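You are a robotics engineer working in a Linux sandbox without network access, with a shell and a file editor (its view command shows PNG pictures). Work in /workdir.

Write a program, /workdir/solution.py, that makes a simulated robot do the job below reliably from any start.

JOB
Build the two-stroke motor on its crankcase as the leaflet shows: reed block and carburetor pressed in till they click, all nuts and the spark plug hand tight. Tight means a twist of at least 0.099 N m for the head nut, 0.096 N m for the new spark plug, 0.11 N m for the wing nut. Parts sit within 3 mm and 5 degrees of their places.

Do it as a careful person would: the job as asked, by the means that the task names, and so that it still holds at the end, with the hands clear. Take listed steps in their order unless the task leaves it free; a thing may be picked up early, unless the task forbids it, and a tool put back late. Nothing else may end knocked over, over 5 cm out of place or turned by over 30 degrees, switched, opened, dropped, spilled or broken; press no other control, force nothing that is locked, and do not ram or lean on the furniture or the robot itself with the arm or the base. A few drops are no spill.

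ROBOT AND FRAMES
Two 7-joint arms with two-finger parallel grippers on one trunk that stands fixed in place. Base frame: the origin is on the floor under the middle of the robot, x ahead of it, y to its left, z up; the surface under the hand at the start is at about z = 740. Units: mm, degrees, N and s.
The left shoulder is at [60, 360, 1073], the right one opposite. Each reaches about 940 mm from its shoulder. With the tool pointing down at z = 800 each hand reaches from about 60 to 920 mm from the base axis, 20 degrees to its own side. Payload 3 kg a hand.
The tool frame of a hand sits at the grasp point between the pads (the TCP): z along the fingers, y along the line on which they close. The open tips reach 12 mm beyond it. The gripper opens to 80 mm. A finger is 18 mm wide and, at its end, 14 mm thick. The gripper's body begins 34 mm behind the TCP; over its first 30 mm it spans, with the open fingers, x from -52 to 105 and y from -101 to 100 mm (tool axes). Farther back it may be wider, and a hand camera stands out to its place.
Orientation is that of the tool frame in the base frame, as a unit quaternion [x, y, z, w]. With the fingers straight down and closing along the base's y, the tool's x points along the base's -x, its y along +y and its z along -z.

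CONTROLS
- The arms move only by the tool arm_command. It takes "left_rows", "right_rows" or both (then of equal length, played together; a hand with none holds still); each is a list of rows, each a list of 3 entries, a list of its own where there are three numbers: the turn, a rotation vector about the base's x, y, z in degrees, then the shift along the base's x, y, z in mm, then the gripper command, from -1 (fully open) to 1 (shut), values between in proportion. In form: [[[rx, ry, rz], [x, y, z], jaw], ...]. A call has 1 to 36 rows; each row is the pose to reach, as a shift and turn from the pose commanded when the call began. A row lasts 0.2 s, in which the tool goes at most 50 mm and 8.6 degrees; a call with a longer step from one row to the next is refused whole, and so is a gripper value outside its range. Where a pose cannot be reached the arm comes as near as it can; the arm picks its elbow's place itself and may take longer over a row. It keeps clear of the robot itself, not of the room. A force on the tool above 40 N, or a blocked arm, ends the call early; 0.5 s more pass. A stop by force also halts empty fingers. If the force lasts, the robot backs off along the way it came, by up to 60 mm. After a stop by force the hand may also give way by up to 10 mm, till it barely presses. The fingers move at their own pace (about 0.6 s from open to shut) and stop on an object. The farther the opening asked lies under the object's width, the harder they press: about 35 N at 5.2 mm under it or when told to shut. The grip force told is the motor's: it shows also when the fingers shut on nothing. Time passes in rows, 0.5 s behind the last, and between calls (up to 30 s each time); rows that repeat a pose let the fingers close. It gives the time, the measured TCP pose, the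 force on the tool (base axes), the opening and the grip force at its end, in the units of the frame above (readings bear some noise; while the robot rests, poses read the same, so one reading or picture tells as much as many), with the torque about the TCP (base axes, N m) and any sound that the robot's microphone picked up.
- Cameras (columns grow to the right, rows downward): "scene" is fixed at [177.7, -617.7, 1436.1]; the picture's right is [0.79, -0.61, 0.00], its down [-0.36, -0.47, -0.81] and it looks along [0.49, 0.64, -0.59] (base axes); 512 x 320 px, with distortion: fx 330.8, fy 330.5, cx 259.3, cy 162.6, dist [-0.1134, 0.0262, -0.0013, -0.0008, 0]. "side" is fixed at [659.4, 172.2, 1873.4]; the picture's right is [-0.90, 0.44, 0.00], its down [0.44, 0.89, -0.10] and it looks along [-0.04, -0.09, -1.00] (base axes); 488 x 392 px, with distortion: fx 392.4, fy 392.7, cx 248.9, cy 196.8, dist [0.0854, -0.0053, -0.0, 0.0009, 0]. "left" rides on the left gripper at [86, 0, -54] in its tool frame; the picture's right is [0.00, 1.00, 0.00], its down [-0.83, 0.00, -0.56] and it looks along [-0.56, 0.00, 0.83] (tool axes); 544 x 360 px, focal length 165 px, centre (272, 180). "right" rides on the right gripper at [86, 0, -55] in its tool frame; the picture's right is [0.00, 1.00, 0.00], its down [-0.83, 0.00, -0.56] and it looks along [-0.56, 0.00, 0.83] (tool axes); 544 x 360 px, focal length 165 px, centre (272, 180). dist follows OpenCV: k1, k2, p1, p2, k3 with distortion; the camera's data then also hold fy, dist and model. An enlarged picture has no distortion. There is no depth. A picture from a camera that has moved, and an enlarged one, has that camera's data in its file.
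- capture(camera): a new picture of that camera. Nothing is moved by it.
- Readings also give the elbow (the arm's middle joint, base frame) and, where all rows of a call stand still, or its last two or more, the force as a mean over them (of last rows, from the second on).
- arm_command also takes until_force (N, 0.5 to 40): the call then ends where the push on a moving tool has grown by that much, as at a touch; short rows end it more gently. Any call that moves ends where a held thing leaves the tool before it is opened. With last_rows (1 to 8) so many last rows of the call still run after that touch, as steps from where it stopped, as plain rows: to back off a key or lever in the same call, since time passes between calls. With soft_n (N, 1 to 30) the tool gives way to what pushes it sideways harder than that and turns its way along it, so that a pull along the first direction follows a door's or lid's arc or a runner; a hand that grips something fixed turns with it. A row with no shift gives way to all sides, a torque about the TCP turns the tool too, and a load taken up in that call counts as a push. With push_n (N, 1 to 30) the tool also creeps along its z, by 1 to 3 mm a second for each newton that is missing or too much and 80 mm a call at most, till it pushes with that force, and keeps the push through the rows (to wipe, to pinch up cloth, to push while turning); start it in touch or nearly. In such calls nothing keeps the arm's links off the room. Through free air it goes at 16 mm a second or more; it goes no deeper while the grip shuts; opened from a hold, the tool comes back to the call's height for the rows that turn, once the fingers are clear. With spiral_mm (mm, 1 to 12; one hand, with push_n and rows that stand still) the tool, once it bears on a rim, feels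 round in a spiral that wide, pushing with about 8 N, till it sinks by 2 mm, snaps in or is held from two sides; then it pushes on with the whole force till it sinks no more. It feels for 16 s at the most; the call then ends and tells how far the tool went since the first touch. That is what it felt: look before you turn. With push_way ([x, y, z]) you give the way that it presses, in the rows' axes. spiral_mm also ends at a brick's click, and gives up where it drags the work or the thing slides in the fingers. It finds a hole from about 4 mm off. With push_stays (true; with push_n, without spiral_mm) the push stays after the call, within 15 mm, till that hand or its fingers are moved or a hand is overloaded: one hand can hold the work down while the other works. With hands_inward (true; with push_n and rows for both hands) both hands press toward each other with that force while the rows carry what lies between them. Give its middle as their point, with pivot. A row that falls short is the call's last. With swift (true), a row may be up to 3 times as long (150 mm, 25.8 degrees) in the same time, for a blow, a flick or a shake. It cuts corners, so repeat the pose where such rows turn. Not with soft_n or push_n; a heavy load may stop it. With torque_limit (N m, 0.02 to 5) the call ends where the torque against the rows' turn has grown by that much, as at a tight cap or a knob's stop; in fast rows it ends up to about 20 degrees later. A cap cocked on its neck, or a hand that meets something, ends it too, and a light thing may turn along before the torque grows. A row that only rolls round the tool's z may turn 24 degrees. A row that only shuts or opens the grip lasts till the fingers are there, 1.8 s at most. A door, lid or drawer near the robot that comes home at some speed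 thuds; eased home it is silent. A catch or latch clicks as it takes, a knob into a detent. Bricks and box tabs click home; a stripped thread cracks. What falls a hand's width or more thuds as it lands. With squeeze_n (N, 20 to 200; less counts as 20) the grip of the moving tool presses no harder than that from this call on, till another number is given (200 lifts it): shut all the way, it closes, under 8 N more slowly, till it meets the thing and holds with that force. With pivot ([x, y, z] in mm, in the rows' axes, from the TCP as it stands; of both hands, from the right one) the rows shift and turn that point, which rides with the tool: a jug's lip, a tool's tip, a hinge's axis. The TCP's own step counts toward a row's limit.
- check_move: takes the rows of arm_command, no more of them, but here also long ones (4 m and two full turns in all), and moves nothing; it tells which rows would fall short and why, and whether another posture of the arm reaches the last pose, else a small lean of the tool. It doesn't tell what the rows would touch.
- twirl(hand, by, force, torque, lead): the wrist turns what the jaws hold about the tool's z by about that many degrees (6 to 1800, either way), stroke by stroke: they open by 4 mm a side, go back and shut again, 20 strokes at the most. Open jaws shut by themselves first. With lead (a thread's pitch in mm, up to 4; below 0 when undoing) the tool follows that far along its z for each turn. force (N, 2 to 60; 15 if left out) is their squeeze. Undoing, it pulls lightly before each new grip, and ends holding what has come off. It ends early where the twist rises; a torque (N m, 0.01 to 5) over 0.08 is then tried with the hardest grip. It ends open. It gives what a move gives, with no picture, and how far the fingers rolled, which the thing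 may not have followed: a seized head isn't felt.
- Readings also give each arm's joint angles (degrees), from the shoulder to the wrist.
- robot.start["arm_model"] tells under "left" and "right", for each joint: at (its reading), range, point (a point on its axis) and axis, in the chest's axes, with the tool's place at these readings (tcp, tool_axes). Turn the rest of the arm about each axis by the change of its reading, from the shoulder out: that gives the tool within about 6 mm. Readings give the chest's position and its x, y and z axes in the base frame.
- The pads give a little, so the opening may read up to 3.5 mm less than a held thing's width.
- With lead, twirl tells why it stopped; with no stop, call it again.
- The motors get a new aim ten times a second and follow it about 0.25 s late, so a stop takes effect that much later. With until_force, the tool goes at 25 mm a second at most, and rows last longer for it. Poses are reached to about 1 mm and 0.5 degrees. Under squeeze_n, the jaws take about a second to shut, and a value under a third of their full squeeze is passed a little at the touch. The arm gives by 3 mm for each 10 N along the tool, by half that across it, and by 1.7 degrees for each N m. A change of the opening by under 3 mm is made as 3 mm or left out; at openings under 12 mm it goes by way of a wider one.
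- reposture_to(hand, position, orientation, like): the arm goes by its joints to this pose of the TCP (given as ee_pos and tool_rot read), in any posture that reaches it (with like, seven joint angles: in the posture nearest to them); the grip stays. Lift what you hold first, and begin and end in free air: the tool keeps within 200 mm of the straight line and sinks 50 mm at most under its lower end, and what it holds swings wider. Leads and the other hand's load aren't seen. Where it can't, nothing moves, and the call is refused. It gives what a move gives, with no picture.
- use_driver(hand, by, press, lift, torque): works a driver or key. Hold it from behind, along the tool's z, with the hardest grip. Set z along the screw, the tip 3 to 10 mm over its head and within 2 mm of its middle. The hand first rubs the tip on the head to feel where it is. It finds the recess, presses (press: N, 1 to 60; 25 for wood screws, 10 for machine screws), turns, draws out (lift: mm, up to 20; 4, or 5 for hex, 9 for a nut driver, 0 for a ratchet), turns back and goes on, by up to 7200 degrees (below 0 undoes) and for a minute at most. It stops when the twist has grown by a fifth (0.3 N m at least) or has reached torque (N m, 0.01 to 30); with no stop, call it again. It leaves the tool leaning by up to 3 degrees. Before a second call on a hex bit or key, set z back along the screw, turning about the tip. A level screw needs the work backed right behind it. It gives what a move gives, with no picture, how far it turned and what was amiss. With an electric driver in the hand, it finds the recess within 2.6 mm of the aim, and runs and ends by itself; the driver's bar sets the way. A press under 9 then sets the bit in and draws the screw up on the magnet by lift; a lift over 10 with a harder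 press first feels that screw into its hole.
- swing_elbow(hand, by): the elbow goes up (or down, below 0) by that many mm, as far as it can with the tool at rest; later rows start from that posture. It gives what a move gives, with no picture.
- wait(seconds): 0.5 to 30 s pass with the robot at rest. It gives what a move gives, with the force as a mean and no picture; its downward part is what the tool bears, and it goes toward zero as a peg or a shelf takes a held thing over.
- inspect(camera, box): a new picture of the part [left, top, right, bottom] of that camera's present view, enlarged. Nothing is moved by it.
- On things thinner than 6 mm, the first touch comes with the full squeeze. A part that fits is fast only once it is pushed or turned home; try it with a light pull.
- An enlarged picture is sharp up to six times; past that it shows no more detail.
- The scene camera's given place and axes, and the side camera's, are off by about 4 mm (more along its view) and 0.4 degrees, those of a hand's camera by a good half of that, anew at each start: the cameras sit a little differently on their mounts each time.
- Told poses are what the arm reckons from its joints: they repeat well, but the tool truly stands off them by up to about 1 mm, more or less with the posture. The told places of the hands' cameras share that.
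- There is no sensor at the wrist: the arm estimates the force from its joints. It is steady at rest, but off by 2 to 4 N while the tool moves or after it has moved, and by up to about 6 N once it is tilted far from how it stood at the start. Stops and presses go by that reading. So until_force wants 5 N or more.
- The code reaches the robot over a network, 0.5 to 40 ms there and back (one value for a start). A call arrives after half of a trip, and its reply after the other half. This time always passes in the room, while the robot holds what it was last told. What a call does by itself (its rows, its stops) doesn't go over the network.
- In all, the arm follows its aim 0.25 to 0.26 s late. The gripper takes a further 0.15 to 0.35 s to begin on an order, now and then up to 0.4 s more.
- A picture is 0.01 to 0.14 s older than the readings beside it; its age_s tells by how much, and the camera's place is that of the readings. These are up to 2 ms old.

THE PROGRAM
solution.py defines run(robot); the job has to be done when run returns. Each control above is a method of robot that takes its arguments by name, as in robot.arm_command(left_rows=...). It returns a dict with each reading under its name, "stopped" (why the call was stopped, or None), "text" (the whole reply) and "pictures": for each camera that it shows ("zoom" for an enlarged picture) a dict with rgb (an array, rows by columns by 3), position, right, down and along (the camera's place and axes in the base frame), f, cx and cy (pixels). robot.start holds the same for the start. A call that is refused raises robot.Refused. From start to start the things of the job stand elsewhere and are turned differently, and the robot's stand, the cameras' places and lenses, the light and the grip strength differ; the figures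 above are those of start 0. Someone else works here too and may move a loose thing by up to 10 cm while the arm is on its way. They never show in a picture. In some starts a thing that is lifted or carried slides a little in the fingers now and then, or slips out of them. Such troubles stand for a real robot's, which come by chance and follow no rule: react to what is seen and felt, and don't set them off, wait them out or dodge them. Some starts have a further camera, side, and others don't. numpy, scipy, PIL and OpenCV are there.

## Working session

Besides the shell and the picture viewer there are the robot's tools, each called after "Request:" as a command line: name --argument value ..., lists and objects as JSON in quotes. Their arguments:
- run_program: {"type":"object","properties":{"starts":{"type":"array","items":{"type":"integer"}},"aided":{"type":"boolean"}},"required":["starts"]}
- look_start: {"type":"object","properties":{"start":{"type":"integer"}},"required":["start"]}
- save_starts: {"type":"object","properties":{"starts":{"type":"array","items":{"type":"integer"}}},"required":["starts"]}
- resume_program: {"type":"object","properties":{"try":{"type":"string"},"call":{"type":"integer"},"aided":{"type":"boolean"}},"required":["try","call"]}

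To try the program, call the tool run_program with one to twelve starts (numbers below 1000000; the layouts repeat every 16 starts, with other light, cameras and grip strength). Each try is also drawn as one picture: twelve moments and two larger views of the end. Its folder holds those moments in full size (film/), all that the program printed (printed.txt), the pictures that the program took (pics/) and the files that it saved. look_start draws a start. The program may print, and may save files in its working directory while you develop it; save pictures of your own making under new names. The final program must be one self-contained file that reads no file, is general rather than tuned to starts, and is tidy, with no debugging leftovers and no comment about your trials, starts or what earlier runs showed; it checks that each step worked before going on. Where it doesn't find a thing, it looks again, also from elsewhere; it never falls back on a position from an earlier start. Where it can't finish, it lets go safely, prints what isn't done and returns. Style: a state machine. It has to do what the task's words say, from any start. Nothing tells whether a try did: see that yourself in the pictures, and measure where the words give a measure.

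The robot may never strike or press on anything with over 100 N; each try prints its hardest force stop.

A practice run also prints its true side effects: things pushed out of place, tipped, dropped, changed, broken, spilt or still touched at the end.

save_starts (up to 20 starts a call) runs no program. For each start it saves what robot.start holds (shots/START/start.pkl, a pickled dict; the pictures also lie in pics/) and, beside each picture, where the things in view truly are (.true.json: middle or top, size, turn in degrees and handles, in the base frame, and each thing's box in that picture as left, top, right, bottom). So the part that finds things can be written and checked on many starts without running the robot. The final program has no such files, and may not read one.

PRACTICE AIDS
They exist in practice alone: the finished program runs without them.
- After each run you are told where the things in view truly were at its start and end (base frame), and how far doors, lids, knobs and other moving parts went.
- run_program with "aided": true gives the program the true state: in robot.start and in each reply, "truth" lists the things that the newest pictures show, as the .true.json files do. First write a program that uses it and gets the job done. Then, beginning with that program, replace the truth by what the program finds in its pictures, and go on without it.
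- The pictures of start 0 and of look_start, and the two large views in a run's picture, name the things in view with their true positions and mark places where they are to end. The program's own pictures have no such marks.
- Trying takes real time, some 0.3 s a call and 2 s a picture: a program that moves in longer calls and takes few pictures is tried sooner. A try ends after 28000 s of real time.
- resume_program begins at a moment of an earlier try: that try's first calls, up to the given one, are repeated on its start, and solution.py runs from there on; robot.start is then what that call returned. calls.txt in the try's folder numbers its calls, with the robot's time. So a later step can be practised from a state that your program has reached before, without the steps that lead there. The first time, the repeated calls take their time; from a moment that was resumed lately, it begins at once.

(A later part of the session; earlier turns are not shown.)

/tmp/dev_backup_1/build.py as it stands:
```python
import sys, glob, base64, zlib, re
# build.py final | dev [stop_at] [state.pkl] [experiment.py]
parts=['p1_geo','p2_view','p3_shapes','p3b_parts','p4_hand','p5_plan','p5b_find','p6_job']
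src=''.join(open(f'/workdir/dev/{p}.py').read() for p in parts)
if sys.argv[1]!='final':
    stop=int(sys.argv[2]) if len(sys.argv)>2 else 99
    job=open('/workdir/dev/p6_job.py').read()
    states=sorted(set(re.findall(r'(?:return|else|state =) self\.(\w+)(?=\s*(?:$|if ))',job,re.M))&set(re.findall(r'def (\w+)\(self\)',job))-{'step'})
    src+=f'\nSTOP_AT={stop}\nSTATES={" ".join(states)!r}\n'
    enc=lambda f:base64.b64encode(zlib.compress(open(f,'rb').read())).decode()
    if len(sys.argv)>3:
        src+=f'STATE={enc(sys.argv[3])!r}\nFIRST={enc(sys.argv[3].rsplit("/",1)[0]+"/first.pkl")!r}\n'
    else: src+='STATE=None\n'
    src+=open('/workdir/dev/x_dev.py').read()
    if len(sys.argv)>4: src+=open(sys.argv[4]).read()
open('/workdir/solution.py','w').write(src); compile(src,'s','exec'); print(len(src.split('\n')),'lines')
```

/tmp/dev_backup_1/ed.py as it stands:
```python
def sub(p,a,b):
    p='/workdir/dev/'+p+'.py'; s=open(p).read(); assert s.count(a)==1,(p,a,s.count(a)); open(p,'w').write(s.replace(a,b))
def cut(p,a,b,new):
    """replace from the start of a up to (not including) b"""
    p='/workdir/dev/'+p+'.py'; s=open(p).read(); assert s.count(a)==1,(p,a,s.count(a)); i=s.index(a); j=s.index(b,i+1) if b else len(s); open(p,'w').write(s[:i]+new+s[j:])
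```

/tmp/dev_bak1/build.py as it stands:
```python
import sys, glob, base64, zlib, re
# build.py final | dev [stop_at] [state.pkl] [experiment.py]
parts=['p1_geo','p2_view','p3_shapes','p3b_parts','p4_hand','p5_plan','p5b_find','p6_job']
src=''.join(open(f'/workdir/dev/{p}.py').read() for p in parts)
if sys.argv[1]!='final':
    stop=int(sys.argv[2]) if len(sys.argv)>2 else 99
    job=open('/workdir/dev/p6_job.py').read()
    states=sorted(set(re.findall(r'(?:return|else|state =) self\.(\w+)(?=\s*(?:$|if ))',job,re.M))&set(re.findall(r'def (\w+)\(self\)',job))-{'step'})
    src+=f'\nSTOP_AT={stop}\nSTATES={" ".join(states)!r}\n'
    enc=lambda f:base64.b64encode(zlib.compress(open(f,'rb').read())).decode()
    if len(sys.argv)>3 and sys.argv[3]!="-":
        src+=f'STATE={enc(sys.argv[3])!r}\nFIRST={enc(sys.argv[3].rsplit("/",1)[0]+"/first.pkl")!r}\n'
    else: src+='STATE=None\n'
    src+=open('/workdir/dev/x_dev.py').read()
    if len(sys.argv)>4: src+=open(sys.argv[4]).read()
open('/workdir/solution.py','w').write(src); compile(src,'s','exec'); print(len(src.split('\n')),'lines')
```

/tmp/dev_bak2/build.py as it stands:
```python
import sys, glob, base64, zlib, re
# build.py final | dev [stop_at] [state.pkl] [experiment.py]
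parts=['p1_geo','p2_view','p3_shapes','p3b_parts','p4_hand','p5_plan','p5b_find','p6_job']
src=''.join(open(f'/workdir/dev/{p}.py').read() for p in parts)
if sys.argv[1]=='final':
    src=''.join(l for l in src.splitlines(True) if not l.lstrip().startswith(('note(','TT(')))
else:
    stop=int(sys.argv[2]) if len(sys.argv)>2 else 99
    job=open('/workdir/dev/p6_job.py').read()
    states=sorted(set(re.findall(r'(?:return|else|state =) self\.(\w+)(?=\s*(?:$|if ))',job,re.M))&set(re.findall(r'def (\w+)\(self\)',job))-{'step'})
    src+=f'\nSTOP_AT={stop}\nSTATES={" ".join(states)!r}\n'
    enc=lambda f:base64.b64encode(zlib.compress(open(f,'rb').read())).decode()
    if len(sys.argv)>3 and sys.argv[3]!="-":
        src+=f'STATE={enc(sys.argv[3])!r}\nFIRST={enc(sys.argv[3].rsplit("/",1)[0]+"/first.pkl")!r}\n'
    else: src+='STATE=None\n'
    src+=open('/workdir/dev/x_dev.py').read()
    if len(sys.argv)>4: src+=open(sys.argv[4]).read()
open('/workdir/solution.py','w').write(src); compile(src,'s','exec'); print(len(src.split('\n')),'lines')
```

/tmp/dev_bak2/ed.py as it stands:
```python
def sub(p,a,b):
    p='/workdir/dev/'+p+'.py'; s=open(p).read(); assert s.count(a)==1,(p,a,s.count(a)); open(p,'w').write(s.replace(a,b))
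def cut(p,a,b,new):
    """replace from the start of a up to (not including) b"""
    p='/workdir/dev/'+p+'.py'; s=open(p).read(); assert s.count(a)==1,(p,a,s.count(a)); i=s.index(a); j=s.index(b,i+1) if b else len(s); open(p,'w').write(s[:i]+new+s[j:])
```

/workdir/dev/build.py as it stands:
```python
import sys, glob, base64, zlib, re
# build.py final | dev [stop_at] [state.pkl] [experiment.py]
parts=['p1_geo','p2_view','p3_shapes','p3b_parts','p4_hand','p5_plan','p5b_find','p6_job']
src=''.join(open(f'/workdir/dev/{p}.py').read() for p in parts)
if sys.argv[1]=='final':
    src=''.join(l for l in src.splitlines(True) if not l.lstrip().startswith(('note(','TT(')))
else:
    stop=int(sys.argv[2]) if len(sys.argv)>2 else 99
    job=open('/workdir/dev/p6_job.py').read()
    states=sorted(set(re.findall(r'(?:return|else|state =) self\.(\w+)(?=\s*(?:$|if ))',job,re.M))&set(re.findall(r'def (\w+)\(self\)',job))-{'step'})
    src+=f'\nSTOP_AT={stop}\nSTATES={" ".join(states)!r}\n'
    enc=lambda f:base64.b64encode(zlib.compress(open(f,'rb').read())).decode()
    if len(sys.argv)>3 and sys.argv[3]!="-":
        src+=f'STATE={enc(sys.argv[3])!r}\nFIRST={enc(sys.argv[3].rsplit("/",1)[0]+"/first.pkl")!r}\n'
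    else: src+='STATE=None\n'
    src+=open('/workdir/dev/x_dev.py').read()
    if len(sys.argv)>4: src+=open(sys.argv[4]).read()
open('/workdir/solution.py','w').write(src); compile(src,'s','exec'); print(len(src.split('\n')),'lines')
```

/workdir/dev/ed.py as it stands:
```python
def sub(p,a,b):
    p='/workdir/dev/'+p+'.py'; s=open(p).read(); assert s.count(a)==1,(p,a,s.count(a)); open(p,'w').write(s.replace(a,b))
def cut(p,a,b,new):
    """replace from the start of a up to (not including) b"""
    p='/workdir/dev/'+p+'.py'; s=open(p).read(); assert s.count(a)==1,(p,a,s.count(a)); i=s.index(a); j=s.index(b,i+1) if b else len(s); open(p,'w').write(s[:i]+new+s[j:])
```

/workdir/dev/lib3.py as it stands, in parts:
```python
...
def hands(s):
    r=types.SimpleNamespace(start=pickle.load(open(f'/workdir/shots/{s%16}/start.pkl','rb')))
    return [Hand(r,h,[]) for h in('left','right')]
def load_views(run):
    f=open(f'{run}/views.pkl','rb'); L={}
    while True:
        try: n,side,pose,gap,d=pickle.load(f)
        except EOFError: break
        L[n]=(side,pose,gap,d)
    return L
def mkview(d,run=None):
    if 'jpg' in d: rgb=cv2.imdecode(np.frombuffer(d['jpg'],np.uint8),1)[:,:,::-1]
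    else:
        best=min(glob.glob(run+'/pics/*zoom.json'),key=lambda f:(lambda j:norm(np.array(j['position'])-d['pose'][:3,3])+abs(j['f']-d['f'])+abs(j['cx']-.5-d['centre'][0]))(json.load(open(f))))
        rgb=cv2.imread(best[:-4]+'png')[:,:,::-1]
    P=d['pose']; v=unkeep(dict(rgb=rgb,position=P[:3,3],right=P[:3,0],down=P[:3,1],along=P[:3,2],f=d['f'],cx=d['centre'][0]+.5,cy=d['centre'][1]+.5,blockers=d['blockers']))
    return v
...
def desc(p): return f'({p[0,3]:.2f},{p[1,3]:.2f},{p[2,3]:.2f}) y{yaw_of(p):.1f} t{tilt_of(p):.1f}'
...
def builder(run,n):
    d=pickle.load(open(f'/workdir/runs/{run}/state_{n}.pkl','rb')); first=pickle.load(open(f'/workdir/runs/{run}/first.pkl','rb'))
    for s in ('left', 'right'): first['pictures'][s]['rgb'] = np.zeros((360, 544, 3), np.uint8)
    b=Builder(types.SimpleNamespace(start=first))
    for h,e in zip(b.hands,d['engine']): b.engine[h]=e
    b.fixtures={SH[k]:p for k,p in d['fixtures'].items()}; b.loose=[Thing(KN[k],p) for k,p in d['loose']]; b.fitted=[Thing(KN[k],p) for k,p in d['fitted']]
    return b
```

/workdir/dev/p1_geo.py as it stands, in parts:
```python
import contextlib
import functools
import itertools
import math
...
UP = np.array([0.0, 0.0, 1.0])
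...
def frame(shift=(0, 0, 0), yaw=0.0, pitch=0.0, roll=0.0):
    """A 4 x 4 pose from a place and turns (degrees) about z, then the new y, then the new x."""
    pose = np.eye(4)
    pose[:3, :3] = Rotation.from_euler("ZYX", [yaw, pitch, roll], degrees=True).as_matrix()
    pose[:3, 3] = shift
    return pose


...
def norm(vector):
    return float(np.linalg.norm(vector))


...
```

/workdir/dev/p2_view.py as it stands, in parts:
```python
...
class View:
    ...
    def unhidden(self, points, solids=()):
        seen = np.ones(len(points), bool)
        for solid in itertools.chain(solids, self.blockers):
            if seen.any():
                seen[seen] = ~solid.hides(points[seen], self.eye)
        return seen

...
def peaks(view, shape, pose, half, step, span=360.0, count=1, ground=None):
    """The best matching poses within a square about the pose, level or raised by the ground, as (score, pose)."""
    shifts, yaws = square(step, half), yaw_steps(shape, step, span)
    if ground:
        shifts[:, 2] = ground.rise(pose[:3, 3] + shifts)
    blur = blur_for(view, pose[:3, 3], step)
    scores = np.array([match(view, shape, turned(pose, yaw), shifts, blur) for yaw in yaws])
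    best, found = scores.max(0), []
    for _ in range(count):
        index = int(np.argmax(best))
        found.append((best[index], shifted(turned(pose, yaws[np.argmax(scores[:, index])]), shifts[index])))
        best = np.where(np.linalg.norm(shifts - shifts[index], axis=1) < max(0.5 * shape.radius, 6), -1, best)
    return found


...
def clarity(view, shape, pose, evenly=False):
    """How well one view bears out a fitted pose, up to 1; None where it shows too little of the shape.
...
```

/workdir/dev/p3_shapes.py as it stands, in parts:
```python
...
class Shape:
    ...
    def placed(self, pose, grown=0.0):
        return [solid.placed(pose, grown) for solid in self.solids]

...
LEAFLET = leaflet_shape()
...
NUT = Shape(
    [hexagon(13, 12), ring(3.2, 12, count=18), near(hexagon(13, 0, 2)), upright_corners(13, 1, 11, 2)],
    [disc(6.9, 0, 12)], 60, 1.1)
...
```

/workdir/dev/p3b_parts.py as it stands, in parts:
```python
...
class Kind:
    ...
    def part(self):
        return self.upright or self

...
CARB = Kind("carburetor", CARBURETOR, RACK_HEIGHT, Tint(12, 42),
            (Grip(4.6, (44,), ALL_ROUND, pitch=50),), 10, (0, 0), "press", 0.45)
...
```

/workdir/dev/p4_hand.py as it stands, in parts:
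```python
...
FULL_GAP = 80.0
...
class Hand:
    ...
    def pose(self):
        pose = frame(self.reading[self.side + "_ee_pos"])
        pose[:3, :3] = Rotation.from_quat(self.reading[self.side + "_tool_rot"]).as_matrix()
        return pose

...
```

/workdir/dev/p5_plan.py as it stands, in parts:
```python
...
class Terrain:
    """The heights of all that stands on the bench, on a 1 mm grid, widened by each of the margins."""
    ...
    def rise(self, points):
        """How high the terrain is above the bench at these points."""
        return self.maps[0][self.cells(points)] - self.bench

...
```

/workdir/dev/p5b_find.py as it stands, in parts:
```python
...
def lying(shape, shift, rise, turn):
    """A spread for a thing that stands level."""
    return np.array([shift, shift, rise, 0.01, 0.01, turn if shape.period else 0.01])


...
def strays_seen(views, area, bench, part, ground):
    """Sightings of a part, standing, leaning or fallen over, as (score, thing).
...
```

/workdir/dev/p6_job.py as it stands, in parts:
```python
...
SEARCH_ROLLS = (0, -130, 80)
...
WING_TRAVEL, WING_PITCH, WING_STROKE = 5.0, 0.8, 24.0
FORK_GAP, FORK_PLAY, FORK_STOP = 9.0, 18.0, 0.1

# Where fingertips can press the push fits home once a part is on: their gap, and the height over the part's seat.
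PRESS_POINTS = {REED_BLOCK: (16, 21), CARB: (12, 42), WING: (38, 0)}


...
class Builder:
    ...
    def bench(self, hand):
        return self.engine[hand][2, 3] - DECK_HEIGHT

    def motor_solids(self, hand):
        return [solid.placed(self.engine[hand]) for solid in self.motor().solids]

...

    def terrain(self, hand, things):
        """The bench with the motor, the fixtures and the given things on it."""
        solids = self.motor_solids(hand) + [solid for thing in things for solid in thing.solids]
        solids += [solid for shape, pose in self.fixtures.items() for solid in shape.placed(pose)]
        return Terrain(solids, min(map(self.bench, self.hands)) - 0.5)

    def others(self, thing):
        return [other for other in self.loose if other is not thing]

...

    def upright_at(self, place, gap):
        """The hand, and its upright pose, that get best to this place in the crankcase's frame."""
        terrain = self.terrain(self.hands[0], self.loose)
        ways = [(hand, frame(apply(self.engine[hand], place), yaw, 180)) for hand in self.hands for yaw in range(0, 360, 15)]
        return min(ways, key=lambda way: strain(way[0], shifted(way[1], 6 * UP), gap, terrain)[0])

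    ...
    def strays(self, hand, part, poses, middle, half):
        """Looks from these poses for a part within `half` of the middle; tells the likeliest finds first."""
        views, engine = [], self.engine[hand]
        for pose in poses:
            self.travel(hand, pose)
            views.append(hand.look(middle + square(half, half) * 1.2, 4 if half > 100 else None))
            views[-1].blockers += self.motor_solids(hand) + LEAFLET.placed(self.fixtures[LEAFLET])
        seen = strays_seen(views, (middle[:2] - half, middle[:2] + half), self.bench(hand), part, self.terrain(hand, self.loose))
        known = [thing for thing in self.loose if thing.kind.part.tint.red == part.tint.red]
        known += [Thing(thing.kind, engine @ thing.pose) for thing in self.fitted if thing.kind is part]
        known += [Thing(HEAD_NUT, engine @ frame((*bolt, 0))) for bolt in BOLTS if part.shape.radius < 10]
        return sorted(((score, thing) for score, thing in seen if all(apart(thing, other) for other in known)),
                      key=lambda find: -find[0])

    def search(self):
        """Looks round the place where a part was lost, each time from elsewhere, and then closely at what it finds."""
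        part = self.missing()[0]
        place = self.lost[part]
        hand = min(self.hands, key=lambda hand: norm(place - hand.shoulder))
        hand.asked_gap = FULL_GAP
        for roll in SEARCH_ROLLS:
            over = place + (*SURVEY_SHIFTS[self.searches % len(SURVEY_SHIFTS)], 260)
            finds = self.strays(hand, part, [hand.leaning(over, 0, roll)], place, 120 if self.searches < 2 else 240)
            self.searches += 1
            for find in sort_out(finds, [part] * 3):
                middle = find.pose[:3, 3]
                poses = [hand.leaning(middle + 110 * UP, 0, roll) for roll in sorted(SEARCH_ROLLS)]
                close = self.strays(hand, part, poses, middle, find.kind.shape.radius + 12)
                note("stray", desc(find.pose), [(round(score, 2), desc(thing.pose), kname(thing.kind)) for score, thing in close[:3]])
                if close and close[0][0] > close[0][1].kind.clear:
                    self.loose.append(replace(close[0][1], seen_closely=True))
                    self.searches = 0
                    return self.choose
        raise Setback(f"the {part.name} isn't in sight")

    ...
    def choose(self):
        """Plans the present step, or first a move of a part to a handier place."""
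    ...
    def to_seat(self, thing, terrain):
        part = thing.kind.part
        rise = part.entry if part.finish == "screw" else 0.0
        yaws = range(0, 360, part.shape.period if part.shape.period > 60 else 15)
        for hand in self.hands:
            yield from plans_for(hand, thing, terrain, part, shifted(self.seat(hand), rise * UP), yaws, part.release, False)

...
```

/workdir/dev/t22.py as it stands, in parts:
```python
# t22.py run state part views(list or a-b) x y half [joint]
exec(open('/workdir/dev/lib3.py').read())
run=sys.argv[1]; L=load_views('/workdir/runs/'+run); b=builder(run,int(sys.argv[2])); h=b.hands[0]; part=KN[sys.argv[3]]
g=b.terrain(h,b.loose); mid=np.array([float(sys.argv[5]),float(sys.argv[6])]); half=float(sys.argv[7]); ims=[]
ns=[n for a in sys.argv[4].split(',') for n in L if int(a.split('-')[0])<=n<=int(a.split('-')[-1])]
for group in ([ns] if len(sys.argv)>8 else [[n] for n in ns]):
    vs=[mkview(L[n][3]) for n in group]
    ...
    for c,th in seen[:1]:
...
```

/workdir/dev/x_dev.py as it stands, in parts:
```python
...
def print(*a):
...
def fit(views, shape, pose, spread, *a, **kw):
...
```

View /tmp/a.png

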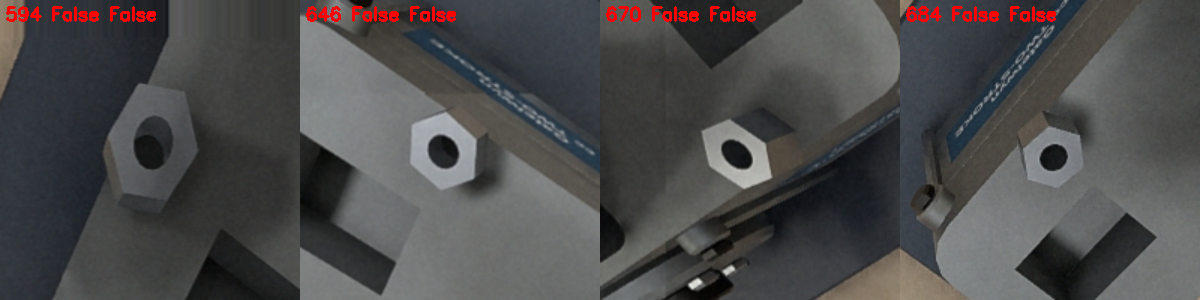

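```bash
cd /workdir; python dev/t22.py 051_start0 545 "head nut" 594,646,670,684 680 -40 120; cat > /tmp/t31.py <<'EOF'
exec(open('/workdir/dev/lib3.py').read())
run='051_start0'; L=load_views('/workdir/runs/'+run); b=builder(run,545); h=b.hands[0]
g=b.terrain(h,b.loose)
for n in (646,670,684):
    v=mkview(L[n][3]); v.blockers+=b.motor_solids(h)
    for s,p in peaks(v,NUT,frame((707,-6,b.bench(h))),10,1.1,count=1,ground=g): print(n,s,desc(p))
    for s,p in peaks(v,NUT,frame((707,-6,b.bench(h)+80.4)),10,1.1,count=1): print(n,'fixed',s,desc(p),clarity(v,NUT,fit([v],NUT,p,lying(NUT,4,.02,8))))
EOF
python /tmp/t31.py
```

```text
[594] 2 [(0.3, 'head', '(650.74,-94.63,752.13) y-2.3 t0.0')]
[646] 2 [(0.36, 'head', '(647.53,-91.24,752.13) y-1.9 t0.0'), (0.01, 'F0', '(647.95,-89.22,752.13) y-178.2 t0.0')]
[670] 2 [(0.47, 'F0', '(680.86,59.47,811.29) y177.5 t0.0'), (0.45, 'F0', '(680.87,53.34,811.29) y-179.8 t0.0'), (0.37, 'head', '(649.36,-100.09,752.13) y0.3 t0.0')]
[684] 2 [(0.39, 'head', '(647.35,-91.18,752.13) y0.8 t0.0'), (0.02, 'F0', '(647.10,-89.30,752.13) y1.9 t0.0')]
646 0.1507820574832814 (707.00,-6.00,819.33) y0.0 t0.0
646 fixed 0.649294376373291 (707.00,-6.00,819.29) y-10.0 t0.0 0.7688681317924274
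670 0.19446208940020632 (707.00,-7.10,819.33) y-10.0 t0.0
670 fixed 0.743149995803833 (707.00,-7.10,819.29) y-10.0 t0.0 0.8194326895786828
684 0.17388612031936646 (707.00,-6.00,819.33) y-10.0 t0.0
684 fixed 0.6186007261276245 (707.00,-6.00,819.29) y-10.0 t0.0 0.7690658549595384
```

```bash
cd /workdir; python - <<'EOF'
exec(open('/workdir/dev/ed.py').read())
sub('p1_geo',"import contextlib\n","import contextlib\nimport copy\n")
sub('p2_view',"""        shifts[:, 2] = ground.rise(pose[:3, 3] + shifts)
    blur""","""        shifts[:, 2] = ground.rise(pose[:3, 3] + shifts)
        shifts = shifts[view.unhidden(pose[:3, 3] + shifts + 3 * UP)]
        view = copy.copy(view)
        view.blockers = []
    blur""")
sub('p2_view',"""    for _ in range(count):
        index = int(np.argmax(best))""","""    for _ in range(min(count, len(shifts))):
        index = int(np.argmax(best))""")
cut('p6_job',"    def terrain(self, hand, things):","    def others(",'''    def terrain(self, hand, things, without=None):
        """The bench with the motor, the fixtures and the given things on it."""
        solids = self.motor_solids(hand) + [solid for thing in things for solid in thing.solids]
        solids += [solid for shape, pose in self.fixtures.items() if shape is not without for solid in shape.placed(pose)]
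        return Terrain(solids, min(map(self.bench, self.hands)) - 0.5)

''')
sub('p6_job',"""        seen = strays_seen(views, (middle[:2] - half, middle[:2] + half), self.bench(hand), part, self.terrain(hand, self.loose))
""","""        ground = self.terrain(hand, [thing for thing in self.loose if thing.kind.shape.radius > 20], LEAFLET)
        seen = strays_seen(views, (middle[:2] - half, middle[:2] + half), self.bench(hand), part, ground)
""")
sub('p6_job',"""        hand = min(self.hands, key=lambda hand: norm(place - hand.shoulder))
        hand.asked_gap = FULL_GAP
        for roll in SEARCH_ROLLS:
            over""","""        for roll in SEARCH_ROLLS:
            hand = self.nearer_hand(place)
            over""")
sub('p6_job',"""                middle = find.pose[:3, 3]
                poses""","""                middle = find.pose[:3, 3]
                hand = self.nearer_hand(middle)
                poses""")
sub('p6_job',"""        views, engine = [], self.engine[hand]
""","""        views, engine, hand.asked_gap = [], self.engine[hand], FULL_GAP
""")
sub('p6_job',"""    def upright_at(self""","""    def nearer_hand(self, place):
        return min(self.hands, key=lambda hand: norm(place - hand.shoulder))

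    def upright_at(self""")
sub('p6_job',"yaws = range(0, 360, part.shape.period if part.shape.period > 60 else 15)","yaws = np.arange(0, 360, part.shape.period if part.shape.period > 60 else 15) + CARB_LEAD * (part is CARB)")
sub('p6_job',"FORK_GAP, FORK_PLAY, FORK_STOP = 9.0, 18.0, 0.1\n","FORK_GAP, FORK_PLAY, FORK_STOP = 9.0, 18.0, 0.1\n\n# Tightening the wing nut drags the carburetor round a little, so it goes in turned the other way by this much.\nCARB_LEAD = 1.5\n")
sub('t22',"g=b.terrain(h,b.loose);","g=b.terrain(h,[t for t in b.loose if t.kind.shape.radius>20],LEAFLET);")
sub('t22',"v.blockers+=b.motor_solids(h)","v.blockers+=b.motor_solids(h)+LEAFLET.placed(b.fixtures[LEAFLET])")
EOF
head -c 600 dev/lib2.py; python dev/t22.py 051_start0 545 "head nut" 594,646,670,684 680 -40 120
```

```text
exec(open('/workdir/dev/lib.py').read())
exec(open('/workdir/dev/p4_hand.py').read())
def unkeep(d,corr=np.eye(4)):
    v=View(d,corr); v.blockers=[]
    for half,corner,pose in d['blockers']:
        s=Solid(half[0],half[1],corner,-half[2],half[2],pose=pose); v.blockers.append(s)
    return v
import json
def truths(s):
    out=[]
    for f in glob.glob(f'/workdir/shots/{s%16}/pics/*.true.json'):
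        for t in json.load(open(f))['things']:
            if not any(o['name']==t['name'] and o['centre']==t['centre'] for o in out): out.append(t)
    return out
KINDS={'base gasket':(GASKET,20),'he[594] 2 [(0.77, 'head', '(707.02,-6.13,819.33) y-8.7 t0.0'), (0.68, 'head', '(648.23,-96.41,738.89) y-1.6 t0.0'), (0.38, 'F0', '(729.26,-19.89,819.37) y0.4 t0.0')]
[646] 2 [(0.76, 'head', '(706.70,-6.21,819.33) y-8.7 t0.0'), (0.76, 'head', '(647.76,-96.34,738.89) y-0.8 t0.0'), (0.4, 'F0', '(757.14,34.99,819.42) y95.7 t0.0')]
[670] 2 [(0.83, 'head', '(707.01,-6.62,819.33) y-8.8 t0.0'), (0.74, 'head', '(648.08,-96.73,738.89) y-1.4 t0.0'), (0.47, 'F0', '(680.86,59.47,811.29) y177.5 t0.0')]
[684] 2 [(0.77, 'head', '(707.05,-5.98,819.33) y-8.9 t0.0'), (0.76, 'head', '(648.29,-96.56,738.89) y0.5 t0.0'), (-1.75, 'F0', '(771.51,36.50,819.44) y-84.9 t0.0')]
```

```bash
cd /workdir; cat > /tmp/t32.py <<'EOF'
exec(open('/workdir/dev/lib3.py').read())
import glob
def note(*a): pass
for run in sys.argv[1:]:
    for n in sorted(int(f.split('_')[-1][:-4]) for f in glob.glob(f'/workdir/runs/{run}/state_*.pkl')):
        b=builder(run,n); t=time.time()
        if len(b.fitted)==19: continue
        try: b.choose(); p=b.plan; print(n,p.thing.kind.name,p.hand.side,round(p.cost),desc(p.hold@frame(pitch=180)),p.yaw,p.grounded,p.spot is not None,round(time.time()-t,1))
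        except Setback as e: print(n,e)
EOF
ls -d runs/046*; python /tmp/t32.py 046_start105
```

```text
runs/046_start103
runs/046_start104
runs/046_start105
runs/046_start106
runs/046_start107
runs/046_start108
runs/046_start110
runs/046_start111
runs/046_start96
runs/046_start97
runs/046_start98
runs/046_start99
43 base gasket left 27 (0.00,0.00,4.50) y180.0 t0.0 180.0 False False 2.5
64 cylinder left 21 (27.30,0.00,51.00) y90.0 t0.0 0.0 False False 2.1
86 head gasket left 6 (0.00,0.00,4.50) y180.0 t0.0 180.0 False False 0.9
107 cylinder head left 6 (0.00,0.00,16.00) y0.0 t0.0 0.0 False False 0.9
128 washer left 14 (0.00,0.00,5.70) y-90.0 t0.0 150.0 False False 0.9
148 washer left 14 (0.00,0.00,5.70) y-90.0 t0.0 165.0 False False 0.8
168 washer left 14 (0.00,0.00,5.70) y-90.0 t0.0 195.0 False False 0.6
188 washer left 15 (0.00,0.00,5.70) y-90.0 t0.0 195.0 False False 0.3
208 head nut left 0 (0.00,0.00,14.00) y-30.0 t0.0 90.0 False False 0.6
232 head nut left 1 (0.00,0.00,14.00) y30.0 t0.0 45.0 False False 0.5
256 head nut left 0 (0.00,0.00,14.00) y-30.0 t0.0 105.0 False False 0.4
280 head nut right 0 (0.00,0.00,14.00) y30.0 t0.0 90.0 False False 0.3
306 head nut right 0 (0.00,0.00,14.00) y30.0 t0.0 90.0 False False 0.3
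331 spark plug right 26 (0.00,0.00,41.18) y180.0 t25.0 60.0 False False 1.8
363 reed block right 45 (0.00,0.00,25.18) y45.0 t25.0 0.0 False False 1.2
387 carburetor right 20 (0.00,0.00,57.92) y-120.0 t15.0 1.5 False False 2.2
410 filter dish right 10 (0.00,0.00,14.00) y60.0 t0.0 60.0 False False 0.7
431 pleated filter right 0 (0.00,0.00,24.00) y15.0 t0.0 105.0 False False 0.6
452 filter cover right 2 (0.00,0.00,14.00) y0.0 t0.0 210.0 False False 0.6
473 wing nut right 1 (0.00,0.00,17.00) y-90.0 t0.0 180.0 False False 0.2
```

```bash
cd /workdir; python dev/build.py dev; cp -r dev /tmp/dev_bak3
```

```text
2054 lines
```

Request:
run_program --starts '[112,113,116,117,118,121,124,125]' --aided true

```text
start 112: the program ran to its end; ended at 2088 s after 834 calls; force stops 1, the hardest at 40 N; side effects: none; picture: runs/055_start112/film.png
truly, at the start (base frame, mm): base gasket middle [676.0, 365.0, 761.0], turned -98.0 degrees; finned cylinder middle [785.0, 240.0, 766.0], turned -101.0 degrees; head gasket middle [659.0, 246.0, 761.0], turned -98.0 degrees; cylinder head middle [776.0, 393.0, 754.0], turned -99.0 degrees; head washer middle [607.0, 390.0, 760.0], turned -98.0 degrees; head washer middle [599.0, 340.0, 760.0], turned -98.0 degrees; head washer middle [592.0, 291.0, 760.0], turned -98.0 degrees; head washer middle [585.0, 241.0, 760.0], turned -98.0 degrees; filter dish middle [754.0, -153.0, 745.0], turned -104.0 degrees; pleated filter middle [804.0, -238.0, 754.0], turned -108.0 degrees; filter cover middle [721.0, -350.0, 745.0], turned -101.0 degrees; head nut middle [603.0, -137.0, 746.0], turned -53.0 degrees; head nut middle [674.0, -187.0, 746.0], turned -42.0 degrees; head nut middle [648.0, -97.0, 746.0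], turned -31.0 degrees; head nut middle [614.0, -288.0, 746.0], turned -33.0 degrees; new spark plug middle [929.0, -164.0, 789.0], turned -106.0 degrees
truly, at the end (base frame, mm): base gasket middle [735.0, 81.0, 821.0], turned -90.0 degrees; finned cylinder middle [735.0, 88.0, 848.0], turned -90.0 degrees; head gasket middle [736.0, 81.0, 874.0], turned -90.0 degrees; cylinder head middle [736.0, 81.0, 889.0], turned -90.0 degrees; head washer middle [715.0, 53.0, 901.0], turned 5.0 degrees; head washer middle [755.0, 107.0, 901.0], turned 6.0 degrees; head washer middle [755.0, 53.0, 901.0], turned -40.0 degrees; head washer middle [715.0, 108.0, 901.0], turned -24.0 degrees; filter dish middle [735.0, -21.0, 888.0], turned -137.0 degrees; pleated filter middle [735.0, -22.0, 900.0], turned -96.0 degrees; filter cover middle [735.0, -22.0, 912.0], turned -17.0 degrees; head nut middle [755.0, 53.0, 909.0], turned -14.0 degrees; head nut middle [715.0, 53.0, 909.0], turned -48.0 degrees; head nut middle [715.0, 107.0, 909.0], turned 30.0 degrees; head nut middle [755.0, 107.0, 909.0], turned -35.0 degrees; new spark plug middle [736.0, 81.0, 926.0], turned -134.0 degrees
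[158] washer: the washer isn't where it was
[400] reed block: the reed block isn't where it was
[422] reed block: the reed block isn't where it was
[437] reed block: no hand can get at it
[454] reed block: no hand can get at it
[472] reed block: no hand can get at it
[749] wing nut: it isn't seen on its stud
[833] The motor is built.

start 113: the program ran to its end; ended at 272 s after 149 calls; force stops 0; side effects: none; picture: runs/055_start113/film.png
truly, at the start (base frame, mm): base gasket middle [705.0, 419.0, 761.0], turned -103.0 degrees; finned cylinder middle [850.0, 202.0, 766.0], turned -77.0 degrees; head gasket middle [677.0, 302.0, 761.0], turned -103.0 degrees; cylinder head middle [827.0, 397.0, 754.0], turned -112.0 degrees; head washer middle [638.0, 451.0, 760.0], turned -103.0 degrees; head washer middle [627.0, 402.0, 760.0], turned -103.0 degrees; head washer middle [615.0, 353.0, 760.0], turned -103.0 degrees; head washer middle [603.0, 305.0, 760.0], turned -103.0 degrees; filter dish middle [741.0, -142.0, 745.0], turned -113.0 degrees; pleated filter middle [722.0, -227.0, 754.0], turned -108.0 degrees; filter cover middle [839.0, -366.0, 745.0], turned -90.0 degrees; head nut middle [640.0, -98.0, 746.0], turned -73.0 degrees; head nut middle [563.0, -69.0, 746.0], turned -38.0 degrees; head nut middle [592.0, -224.0, 746.0], turned -38.0 degrees; head nut middle [660.0, -201.0, 746.0], turned -43.0 degrees; new spark plug middle [844.0, -137.0, 789.0], turned -73.0 degrees
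truly, at the end (base frame, mm): base gasket middle [735.0, 80.0, 821.0], turned 90.0 degrees; finned cylinder middle [734.0, 88.0, 848.0], turned -90.0 degrees; head gasket middle [735.0, 80.0, 874.0], turned -90.0 degrees; cylinder head middle [852.0, 386.0, 769.0], turned -112.0 degrees; head washer middle [638.0, 451.0, 760.0], turned -103.0 degrees; head washer middle [627.0, 402.0, 760.0], turned -103.0 degrees; head washer middle [615.0, 353.0, 760.0], turned -103.0 degrees; filter dish middle [741.0, -142.0, 745.0], turned -113.0 degrees; pleated filter middle [722.0, -227.0, 754.0], turned -108.0 degrees; filter cover middle [839.0, -366.0, 745.0], turned -90.0 degrees; head nut middle [640.0, -98.0, 746.0], turned -73.0 degrees; head nut middle [563.0, -69.0, 746.0], turned -38.0 degrees; head nut middle [592.0, -224.0, 746.0], turned -38.0 degrees; head nut middle [660.0, -201.0, 746.0], turned -43.0 degrees; new spark plug middle [844.0, -137.0, 789.0], turned -73.0 degrees; reed block middle [864.0, -200.0, 766.0], turned -73.0 degrees
[122] cylinder head: stopped in row 4 (left hand): the held thing left the tool; the commanded pose is now the measured one
[149] n
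    for peak in peaks(view, shape, frame((x, y, height), yaw), half + step, step, span, count, ground)]
                ~~~~~^^^^^^^^^^^^^^^^^^^^^^^^^^^^^^^^^^^^^^^^^^^^^^^^^^^^^^^^^^^^^^^^^^^^^^^^^^^^^^^^^
  File "solution.py", line 361, in peaks
    scores = np.array([match(view, shape, turned(pose, yaw), shifts, blur) for yaw in yaws])
                       ~~~~~^^^^^^^^^^^^^^^^^^^^^^^^^^^^^^^^^^^^^^^^^^^^^^
  File "solution.py", line 324, in match
    scores[chosen] = total(chosen, slice(None)) / len(edges)
                     ~~~~~^^^^^^^^^^^^^^^^^^^^^
  File "solution.py", line 317, in total
    found = cv2.remap(field, x * scale + np.float32(view.centre[0]), y * scale + np.float32(view.centre[1]),
                      cv2.INTER_LINEAR)
cv2.error: OpenCV(4.12.0) /io/opencv/modules/imgproc/src/imgwarp.cpp:1703: error: (-215:Assertion failed) !_map1.empty() in function 'remap'

start 116: the program ran to its end; ended at 2182 s after 937 calls; force stops 0; side effects: none; picture: runs/055_start116/film.png
truly, at the start (base frame, mm): base gasket middle [713.0, 404.0, 761.0], turned -91.0 degrees; finned cylinder middle [809.0, 272.0, 766.0], turned -95.0 degrees; head gasket middle [711.0, 284.0, 761.0], turned -91.0 degrees; cylinder head middle [829.0, 414.0, 754.0], turned -75.0 degrees; head washer middle [641.0, 420.0, 760.0], turned -91.0 degrees; head washer middle [640.0, 370.0, 760.0], turned -91.0 degrees; head washer middle [640.0, 320.0, 760.0], turned -91.0 degrees; head washer middle [639.0, 270.0, 760.0], turned -91.0 degrees; filter dish middle [728.0, -164.0, 745.0], turned -89.0 degrees; pleated filter middle [715.0, -235.0, 754.0], turned -81.0 degrees; filter cover middle [748.0, -352.0, 745.0], turned -77.0 degrees; head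 nut middle [609.0, -23.0, 746.0], turned -65.0 degrees; head nut middle [602.0, -147.0, 746.0], turned -108.0 degrees; head nut middle [552.0, -158.0, 746.0], turned -61.0 degrees; head nut middle [583.0, -296.0, 746.0], turned -66.0 degrees; new spark plug middle [911.0, -184.0, 789.0], turned -111.0 degrees
truly, at the end (base frame, mm): base gasket middle [734.0, 80.0, 821.0], turned -90.0 degrees; finned cylinder middle [735.0, 88.0, 848.0], turned -90.0 degrees; head gasket middle [735.0, 80.0, 874.0], turned 90.0 degrees; cylinder head middle [735.0, 80.0, 889.0], turned -90.0 degrees; head washer middle [715.0, 53.0, 901.0], turned -121.0 degrees; head washer middle [755.0, 54.0, 901.0], turned -30.0 degrees; head washer middle [755.0, 107.0, 901.0], turned -151.0 degrees; head washer middle [715.0, 107.0, 901.0], turned 163.0 degrees; filter dish middle [735.0, -22.0, 889.0], turned -59.0 degrees; pleated filter middle [735.0, -22.0, 900.0], turned -66.0 degrees; filter cover middle [734.0, -22.0, 912.0], turned 28.0 degrees; head nut middle [755.0, 107.0, 909.0], turned -97.0 degrees; head nut middle [755.0, 53.0, 909.0], turned -104.0 degrees; head nut middle [715.0, 107.0, 909.0], turned -32.0 degrees; head nut middle [715.0, 53.0, 909.0], turned -51.0 degrees; new spark plug middle [735.0, 80.0, 926.0], turned -135.0 degrees
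[94] head gasket: the head gasket isn't where it was
[166] washer: the washer isn't where it was
[189] washer: the washer isn't where it was
[231] washer: the washer isn't where it was
[248] washer: the washer isn't where it was
[265] washer: the washer isn't where it was
[282] washer: the washer isn't where it was
[300] washer: the washer isn't where it was
[345] washer: the washer isn't where it was
[362] washer: the washer isn't where it was
[399] washer: the washer isn't where it was
[416] washer: the washer isn't where it was
[937] The motor is built.

start 117: the program ran to its end; ended at 1917 s after 732 calls; force stops 0; side effects: none; picture: runs/055_start117/film.png
truly, at the start (base frame, mm): base gasket middle [689.0, 170.0, 761.0], turned -92.0 degrees; finned cylinder middle [815.0, 56.0, 766.0], turned -112.0 degrees; head gasket middle [685.0, 50.0, 761.0], turned -92.0 degrees; cylinder head middle [851.0, 175.0, 754.0], turned -89.0 degrees; filter dish middle [851.0, -268.0, 745.0], turned -105.0 degrees; pleated filter middle [748.0, -466.0, 754.0], turned -60.0 degrees; filter cover middle [753.0, -549.0, 745.0], turned -103.0 degrees; head nut middle [757.0, -375.0, 746.0], turned -72.0 degrees; head nut middle [683.0, -314.0, 746.0], turned -63.0 degrees; head nut middle [643.0, -368.0, 746.0], turned -38.0 degrees; head nut middle [612.0, -502.0, 746.0], turned -35.0 degrees; new spark plug middle [856.0, -392.0, 789.0], turned -65.0 degrees; reed block middle [884.0, -452.0, 766.0], turned -65.0 degrees; small carburetor middle [921.0, -530.0, 804.0], turned -65.0 degrees; wing nut middle [683.0, -436.0, 749.0], turned -70.0 degrees; gasket board middle [659.0, 111.0, 750.0], turned -92.0 degrees
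truly, at the end (base frame, mm): base gasket middle [735.0, -120.0, 821.0], turned -90.0 degrees; finned cylinder middle [735.0, -112.0, 848.0], turned -90.0 degrees; head gasket middle [735.0, -120.0, 874.0], turned -90.0 degrees; cylinder head middle [736.0, -121.0, 889.0], turned 90.0 degrees; head washer middle [715.0, -147.0, 901.0], turned -167.0 degrees; filter dish middle [736.0, -221.0, 888.0], turned 130.0 degrees; pleated filter middle [736.0, -221.0, 900.0], turned -20.0 degrees; filter cover middle [736.0, -221.0, 912.0], turned -33.0 degrees; head nut middle [755.0, -147.0, 909.0], turned -58.0 degrees; head nut middle [715.0, -147.0, 909.0], turned -124.0 degrees; head nut middle [715.0, -93.0, 909.0], turned -60.0 degrees; head nut middle [755.0, -93.0, 909.0], turned -3.0 degrees; new spark plug middle [736.0, -121.0, 926.0], turned 150.0 degrees; reed block middle [735.0, -222.0, 820.0], turned 89.0 degrees; small carburetor middle [735.0, -236.0, 879.0], turned -91.0 degrees; wing nut middle [735.0, -222.0, 926.0], turned 109.0 degrees
[427] filter dish: it isn't between the fingers
[732] The motor is built.

start 118: the program ran to its end; ended at 1978 s after 754 calls; force stops 0; side effects: none; picture: runs/055_start118/film.png
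truly, at the start (base frame, mm): base gasket middle [676.0, 389.0, 761.0], turned -75.0 degrees; finned cylinder middle [821.0, 211.0, 766.0], turned -99.0 degrees; head gasket middle [707.0, 273.0, 761.0], turned -75.0 degrees; cylinder head middle [860.0, 355.0, 754.0], turned -85.0 degrees; head washer middle [603.0, 385.0, 760.0], turned -75.0 degrees; head washer middle [615.0, 337.0, 760.0], turned -75.0 degrees; head washer middle [628.0, 289.0, 760.0], turned -75.0 degrees; head washer middle [641.0, 240.0, 760.0], turned -75.0 degrees; filter dish middle [770.0, -127.0, 745.0], turned -78.0 degrees; pleated filter middle [790.0, -216.0, 754.0], turned -80.0 degrees; filter cover middle [737.0, -357.0, 745.0], turned -96.0 degrees; head nut middle [630.0, -110.0, 746.0], turned -108.0 degrees; head nut middle [556.0, -67.0, 746.0], turned -38.0 degrees; head nut middle [709.0, -251.0, 746.0], turned -82.0 degrees; head nut middle [627.0, -188.0, 746.0], turned -62.0 degrees; new spark plug middle [899.0, -150.0, 789.0], turned -102.0 degrees
truly, at the end (base frame, mm): base gasket middle [735.0, 80.0, 821.0], turned -90.0 degrees; finned cylinder middle [735.0, 88.0, 848.0], turned -90.0 degrees; head gasket middle [735.0, 80.0, 874.0], turned -90.0 degrees; cylinder head middle [735.0, 80.0, 889.0], turned -90.0 degrees; head washer middle [715.0, 53.0, 901.0], turned 14.0 degrees; head washer middle [755.0, 107.0, 901.0], turned 13.0 degrees; head washer middle [715.0, 107.0, 901.0], turned -15.0 degrees; head washer middle [755.0, 53.0, 901.0], turned -31.0 degrees; filter dish middle [735.0, -21.0, 889.0], turned -126.0 degrees; pleated filter middle [735.0, -22.0, 900.0], turned -68.0 degrees; filter cover middle [735.0, -23.0, 912.0], turned -41.0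 degrees; head nut middle [715.0, 107.0, 909.0], turned -150.0 degrees; head nut middle [755.0, 53.0, 909.0], turned -44.0 degrees; head nut middle [715.0, 53.0, 909.0], turned -153.0 degrees; head nut middle [755.0, 107.0, 909.0], turned -36.0 degrees; new spark plug middle [735.0, 80.0, 926.0], turned -135.0 degrees
[753] The motor is built.

start 121: the program ran to its end; ended at 1877 s after 711 calls; force stops 0; side effects: none; picture: runs/055_start121/film.png
truly, at the start (base frame, mm): base gasket middle [712.0, 374.0, 761.0], turned -95.0 degrees; finned cylinder middle [829.0, 232.0, 766.0], turned -103.0 degrees; head gasket middle [703.0, 255.0, 761.0], turned -95.0 degrees; cylinder head middle [819.0, 401.0, 754.0], turned -106.0 degrees; head washer middle [642.0, 395.0, 760.0], turned -95.0 degrees; head washer middle [638.0, 345.0, 760.0], turned -95.0 degrees; head washer middle [634.0, 295.0, 760.0], turned -95.0 degrees; head washer middle [630.0, 245.0, 760.0], turned -95.0 degrees; filter dish middle [751.0, -133.0, 745.0], turned -104.0 degrees; pleated filter middle [791.0, -213.0, 754.0], turned -89.0 degrees; filter cover middle [778.0, -375.0, 745.0], turned -108.0 degrees; head nut middle [574.0, -88.0, 746.0], turned -113.0 degrees; head nut middle [613.0, -68.0, 746.0], turned -50.0 degrees; head nut middle [583.0, -207.0, 746.0], turned -42.0 degrees; head nut middle [632.0, -186.0, 746.0], turned -34.0 degrees; new spark plug middle [878.0, -142.0, 789.0], turned -92.0 degrees
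truly, at the end (base frame, mm): base gasket middle [735.0, 80.0, 821.0], turned -90.0 degrees; finned cylinder middle [735.0, 89.0, 848.0], turned -90.0 degrees; head gasket middle [735.0, 80.0, 874.0], turned -90.0 degrees; cylinder head middle [736.0, 80.0, 889.0], turned 90.0 degrees; filter dish middle [735.0, -22.0, 889.0], turned -140.0 degrees; pleated filter middle [735.0, -22.0, 900.0], turned -82.0 degrees; filter cover middle [735.0, -22.0, 912.0], turned -55.0 degrees; head nut middle [755.0, 107.0, 909.0], turned -93.0 degrees; head nut middle [715.0, 107.0, 909.0], turned -89.0 degrees; head nut middle [755.0, 53.0, 909.0], turned -42.0 degrees; head nut middle [715.0, 53.0, 909.0], turned -49.0 degrees; new spark plug middle [736.0, 80.0, 926.0], turned -120.0 degrees; reed block middle [735.0, -22.0, 821.0], turned 88.0 degrees; small carburetor middle [734.0, -36.0, 879.0], turned -92.0 degrees; wing nut middle [735.0, -22.0, 926.0], turned 106.0 degrees
[711] The motor is built.

start 124: the program ran to its end; ended at 1802 s after 681 calls; force stops 0; side effects: none; picture: runs/055_start124/film.png
truly, at the start (base frame, mm): base gasket middle [652.0, 380.0, 761.0], turned -88.0 degrees; finned cylinder middle [822.0, 264.0, 766.0], turned -61.0 degrees; head gasket middle [657.0, 260.0, 761.0], turned -88.0 degrees; cylinder head middle [773.0, 421.0, 754.0], turned -92.0 degrees; head washer middle [579.0, 392.0, 760.0], turned -88.0 degrees; head washer middle [581.0, 342.0, 760.0], turned -88.0 degrees; head washer middle [583.0, 292.0, 760.0], turned -88.0 degrees; head washer middle [585.0, 242.0, 760.0], turned -88.0 degrees; filter dish middle [742.0, -140.0, 745.0], turned -98.0 degrees; pleated filter middle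 [740.0, -216.0, 754.0], turned -92.0 degrees; filter cover middle [728.0, -323.0, 745.0], turned -96.0 degrees; head nut middle [641.0, -9.0, 746.0], turned -108.0 degrees; head nut middle [680.0, -181.0, 746.0], turned -49.0 degrees; head nut middle [671.0, -133.0, 746.0], turned -49.0 degrees; head nut middle [628.0, -171.0, 746.0], turned -10.0 degrees; new spark plug middle [837.0, -179.0, 789.0], turned -85.0 degrees
truly, at the end (base frame, mm): base gasket middle [735.0, 80.0, 821.0], turned -90.0 degrees; finned cylinder middle [735.0, 88.0, 848.0], turned -90.0 degrees; head gasket middle [735.0, 80.0, 874.0], turned -90.0 degrees; cylinder head middle [736.0, 80.0, 889.0], turned -90.0 degrees; head washer middle [715.0, 53.0, 901.0], turned 16.0 degrees; head washer middle [755.0, 107.0, 901.0], turned 17.0 degrees; filter dish middle [735.0, -22.0, 888.0], turned -117.0 degrees; pleated filter middle [735.0, -22.0, 900.0], turned -82.0 degrees; filter cover middle [735.0, -23.0, 912.0], turned 3.0 degrees; head nut middle [715.0, 107.0, 909.0], turned -150.0 degrees; head nut middle [715.0, 53.0, 909.0], turned -50.0 degrees; head nut middle [755.0, 107.0, 909.0], turned -96.0 degrees; head nut middle [755.0, 53.0, 909.0], turned 16.0 degrees; new spark plug middle [736.0, 80.0, 926.0], turned -45.0 degrees; reed block middle [735.0, -22.0, 820.0], turned 88.0 degrees; small carburetor middle [735.0, -36.0, 879.0], turned -92.0 degrees
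[545] wing nut: stopped in row 4 (right hand): the force on the tool changed by as much as was asked; the commanded pose now lies on the row's line, as far along as the tool got
[681] The motor is built.

start 125: the program ran to its end; ended at 1674 s after 519 calls; force stops 0; side effects: none; picture: runs/055_start125/film.png
truly, at the start (base frame, mm): base gasket middle [689.0, 420.0, 761.0], turned -96.0 degrees; finned cylinder middle [826.0, 219.0, 766.0], turned -106.0 degrees; head gasket middle [676.0, 301.0, 761.0], turned -96.0 degrees; cylinder head middle [808.0, 405.0, 754.0], turned -63.0 degrees; head washer middle [619.0, 443.0, 760.0], turned -96.0 degrees; head washer middle [613.0, 393.0, 760.0], turned -96.0 degrees; head washer middle [608.0, 343.0, 760.0], turned -96.0 degrees; head washer middle [602.0, 294.0, 760.0], turned -96.0 degrees; filter dish middle [761.0, -121.0, 745.0], turned -86.0 degrees; pleated filter middle [788.0, -264.0, 754.0], turned -81.0 degrees; filter cover middle [815.0, -366.0, 745.0], turned -88.0 degrees; head nut middle [628.0, -62.0, 746.0], turned -83.0 degrees; head nut middle [683.0, -125.0, 746.0], turned -67.0 degrees; head nut middle [569.0, -87.0, 746.0], turned -70.0 degrees; head nut middle [700.0, -311.0, 746.0], turned -40.0 degrees; new spark plug middle [913.0, -165.0, 789.0], turned -80.0 degrees
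truly, at the end (base frame, mm): base gasket middle [735.0, 80.0, 821.0], turned -90.0 degrees; finned cylinder middle [735.0, 89.0, 848.0], turned -90.0 degrees; head gasket middle [735.0, 81.0, 874.0], turned -90.0 degrees; cylinder head middle [735.0, 80.0, 889.0], turned -90.0 degrees; filter dish middle [761.0, -121.0, 745.0], turned -86.0 degrees; pleated filter middle [788.0, -264.0, 754.0], turned -81.0 degrees; filter cover middle [815.0, -366.0, 745.0], turned -88.0 degrees; head nut middle [715.0, 107.0, 909.0], turned -28.0 degrees; head nut middle [715.0, 53.0, 909.0], turned -52.0 degrees; new spark plug middle [735.0, 80.0, 926.0], turned -104.0 degrees; reed block middle [925.0, -230.0, 766.0], turned -80.0 degrees; small carburetor middle [940.0, -315.0, 804.0], turned -80.0 degrees; wing nut middle [581.0, -248.0, 749.0], turned -75.0 degrees
truly, parts that move: vise handle turns from -2400 (shut) to 3000 (open) degrees: 0 at the start, 0 to 0 on the way, 0 at the end
[115] cylinder head: stopped in row 7 (left hand): the force on the tool changed by as much as was asked; the commanded pose now lies on the row's line, as far along as the tool got
[373] reed block: no hand can get at it
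[391] reed block: no hand can get at it
[409] reed block: no hand can get at it
[427] reed block: no hand can get at it
[445] reed block: no hand can get at it
[463] reed block: no hand can get at it
[481] reed block: no hand can get at it
[499] reed block: no hand can get at it
[517] reed block: no hand can get at it
[517] Not done: reed block, carburetor, filter dish, pleated filter, filter cover, wing nut
```

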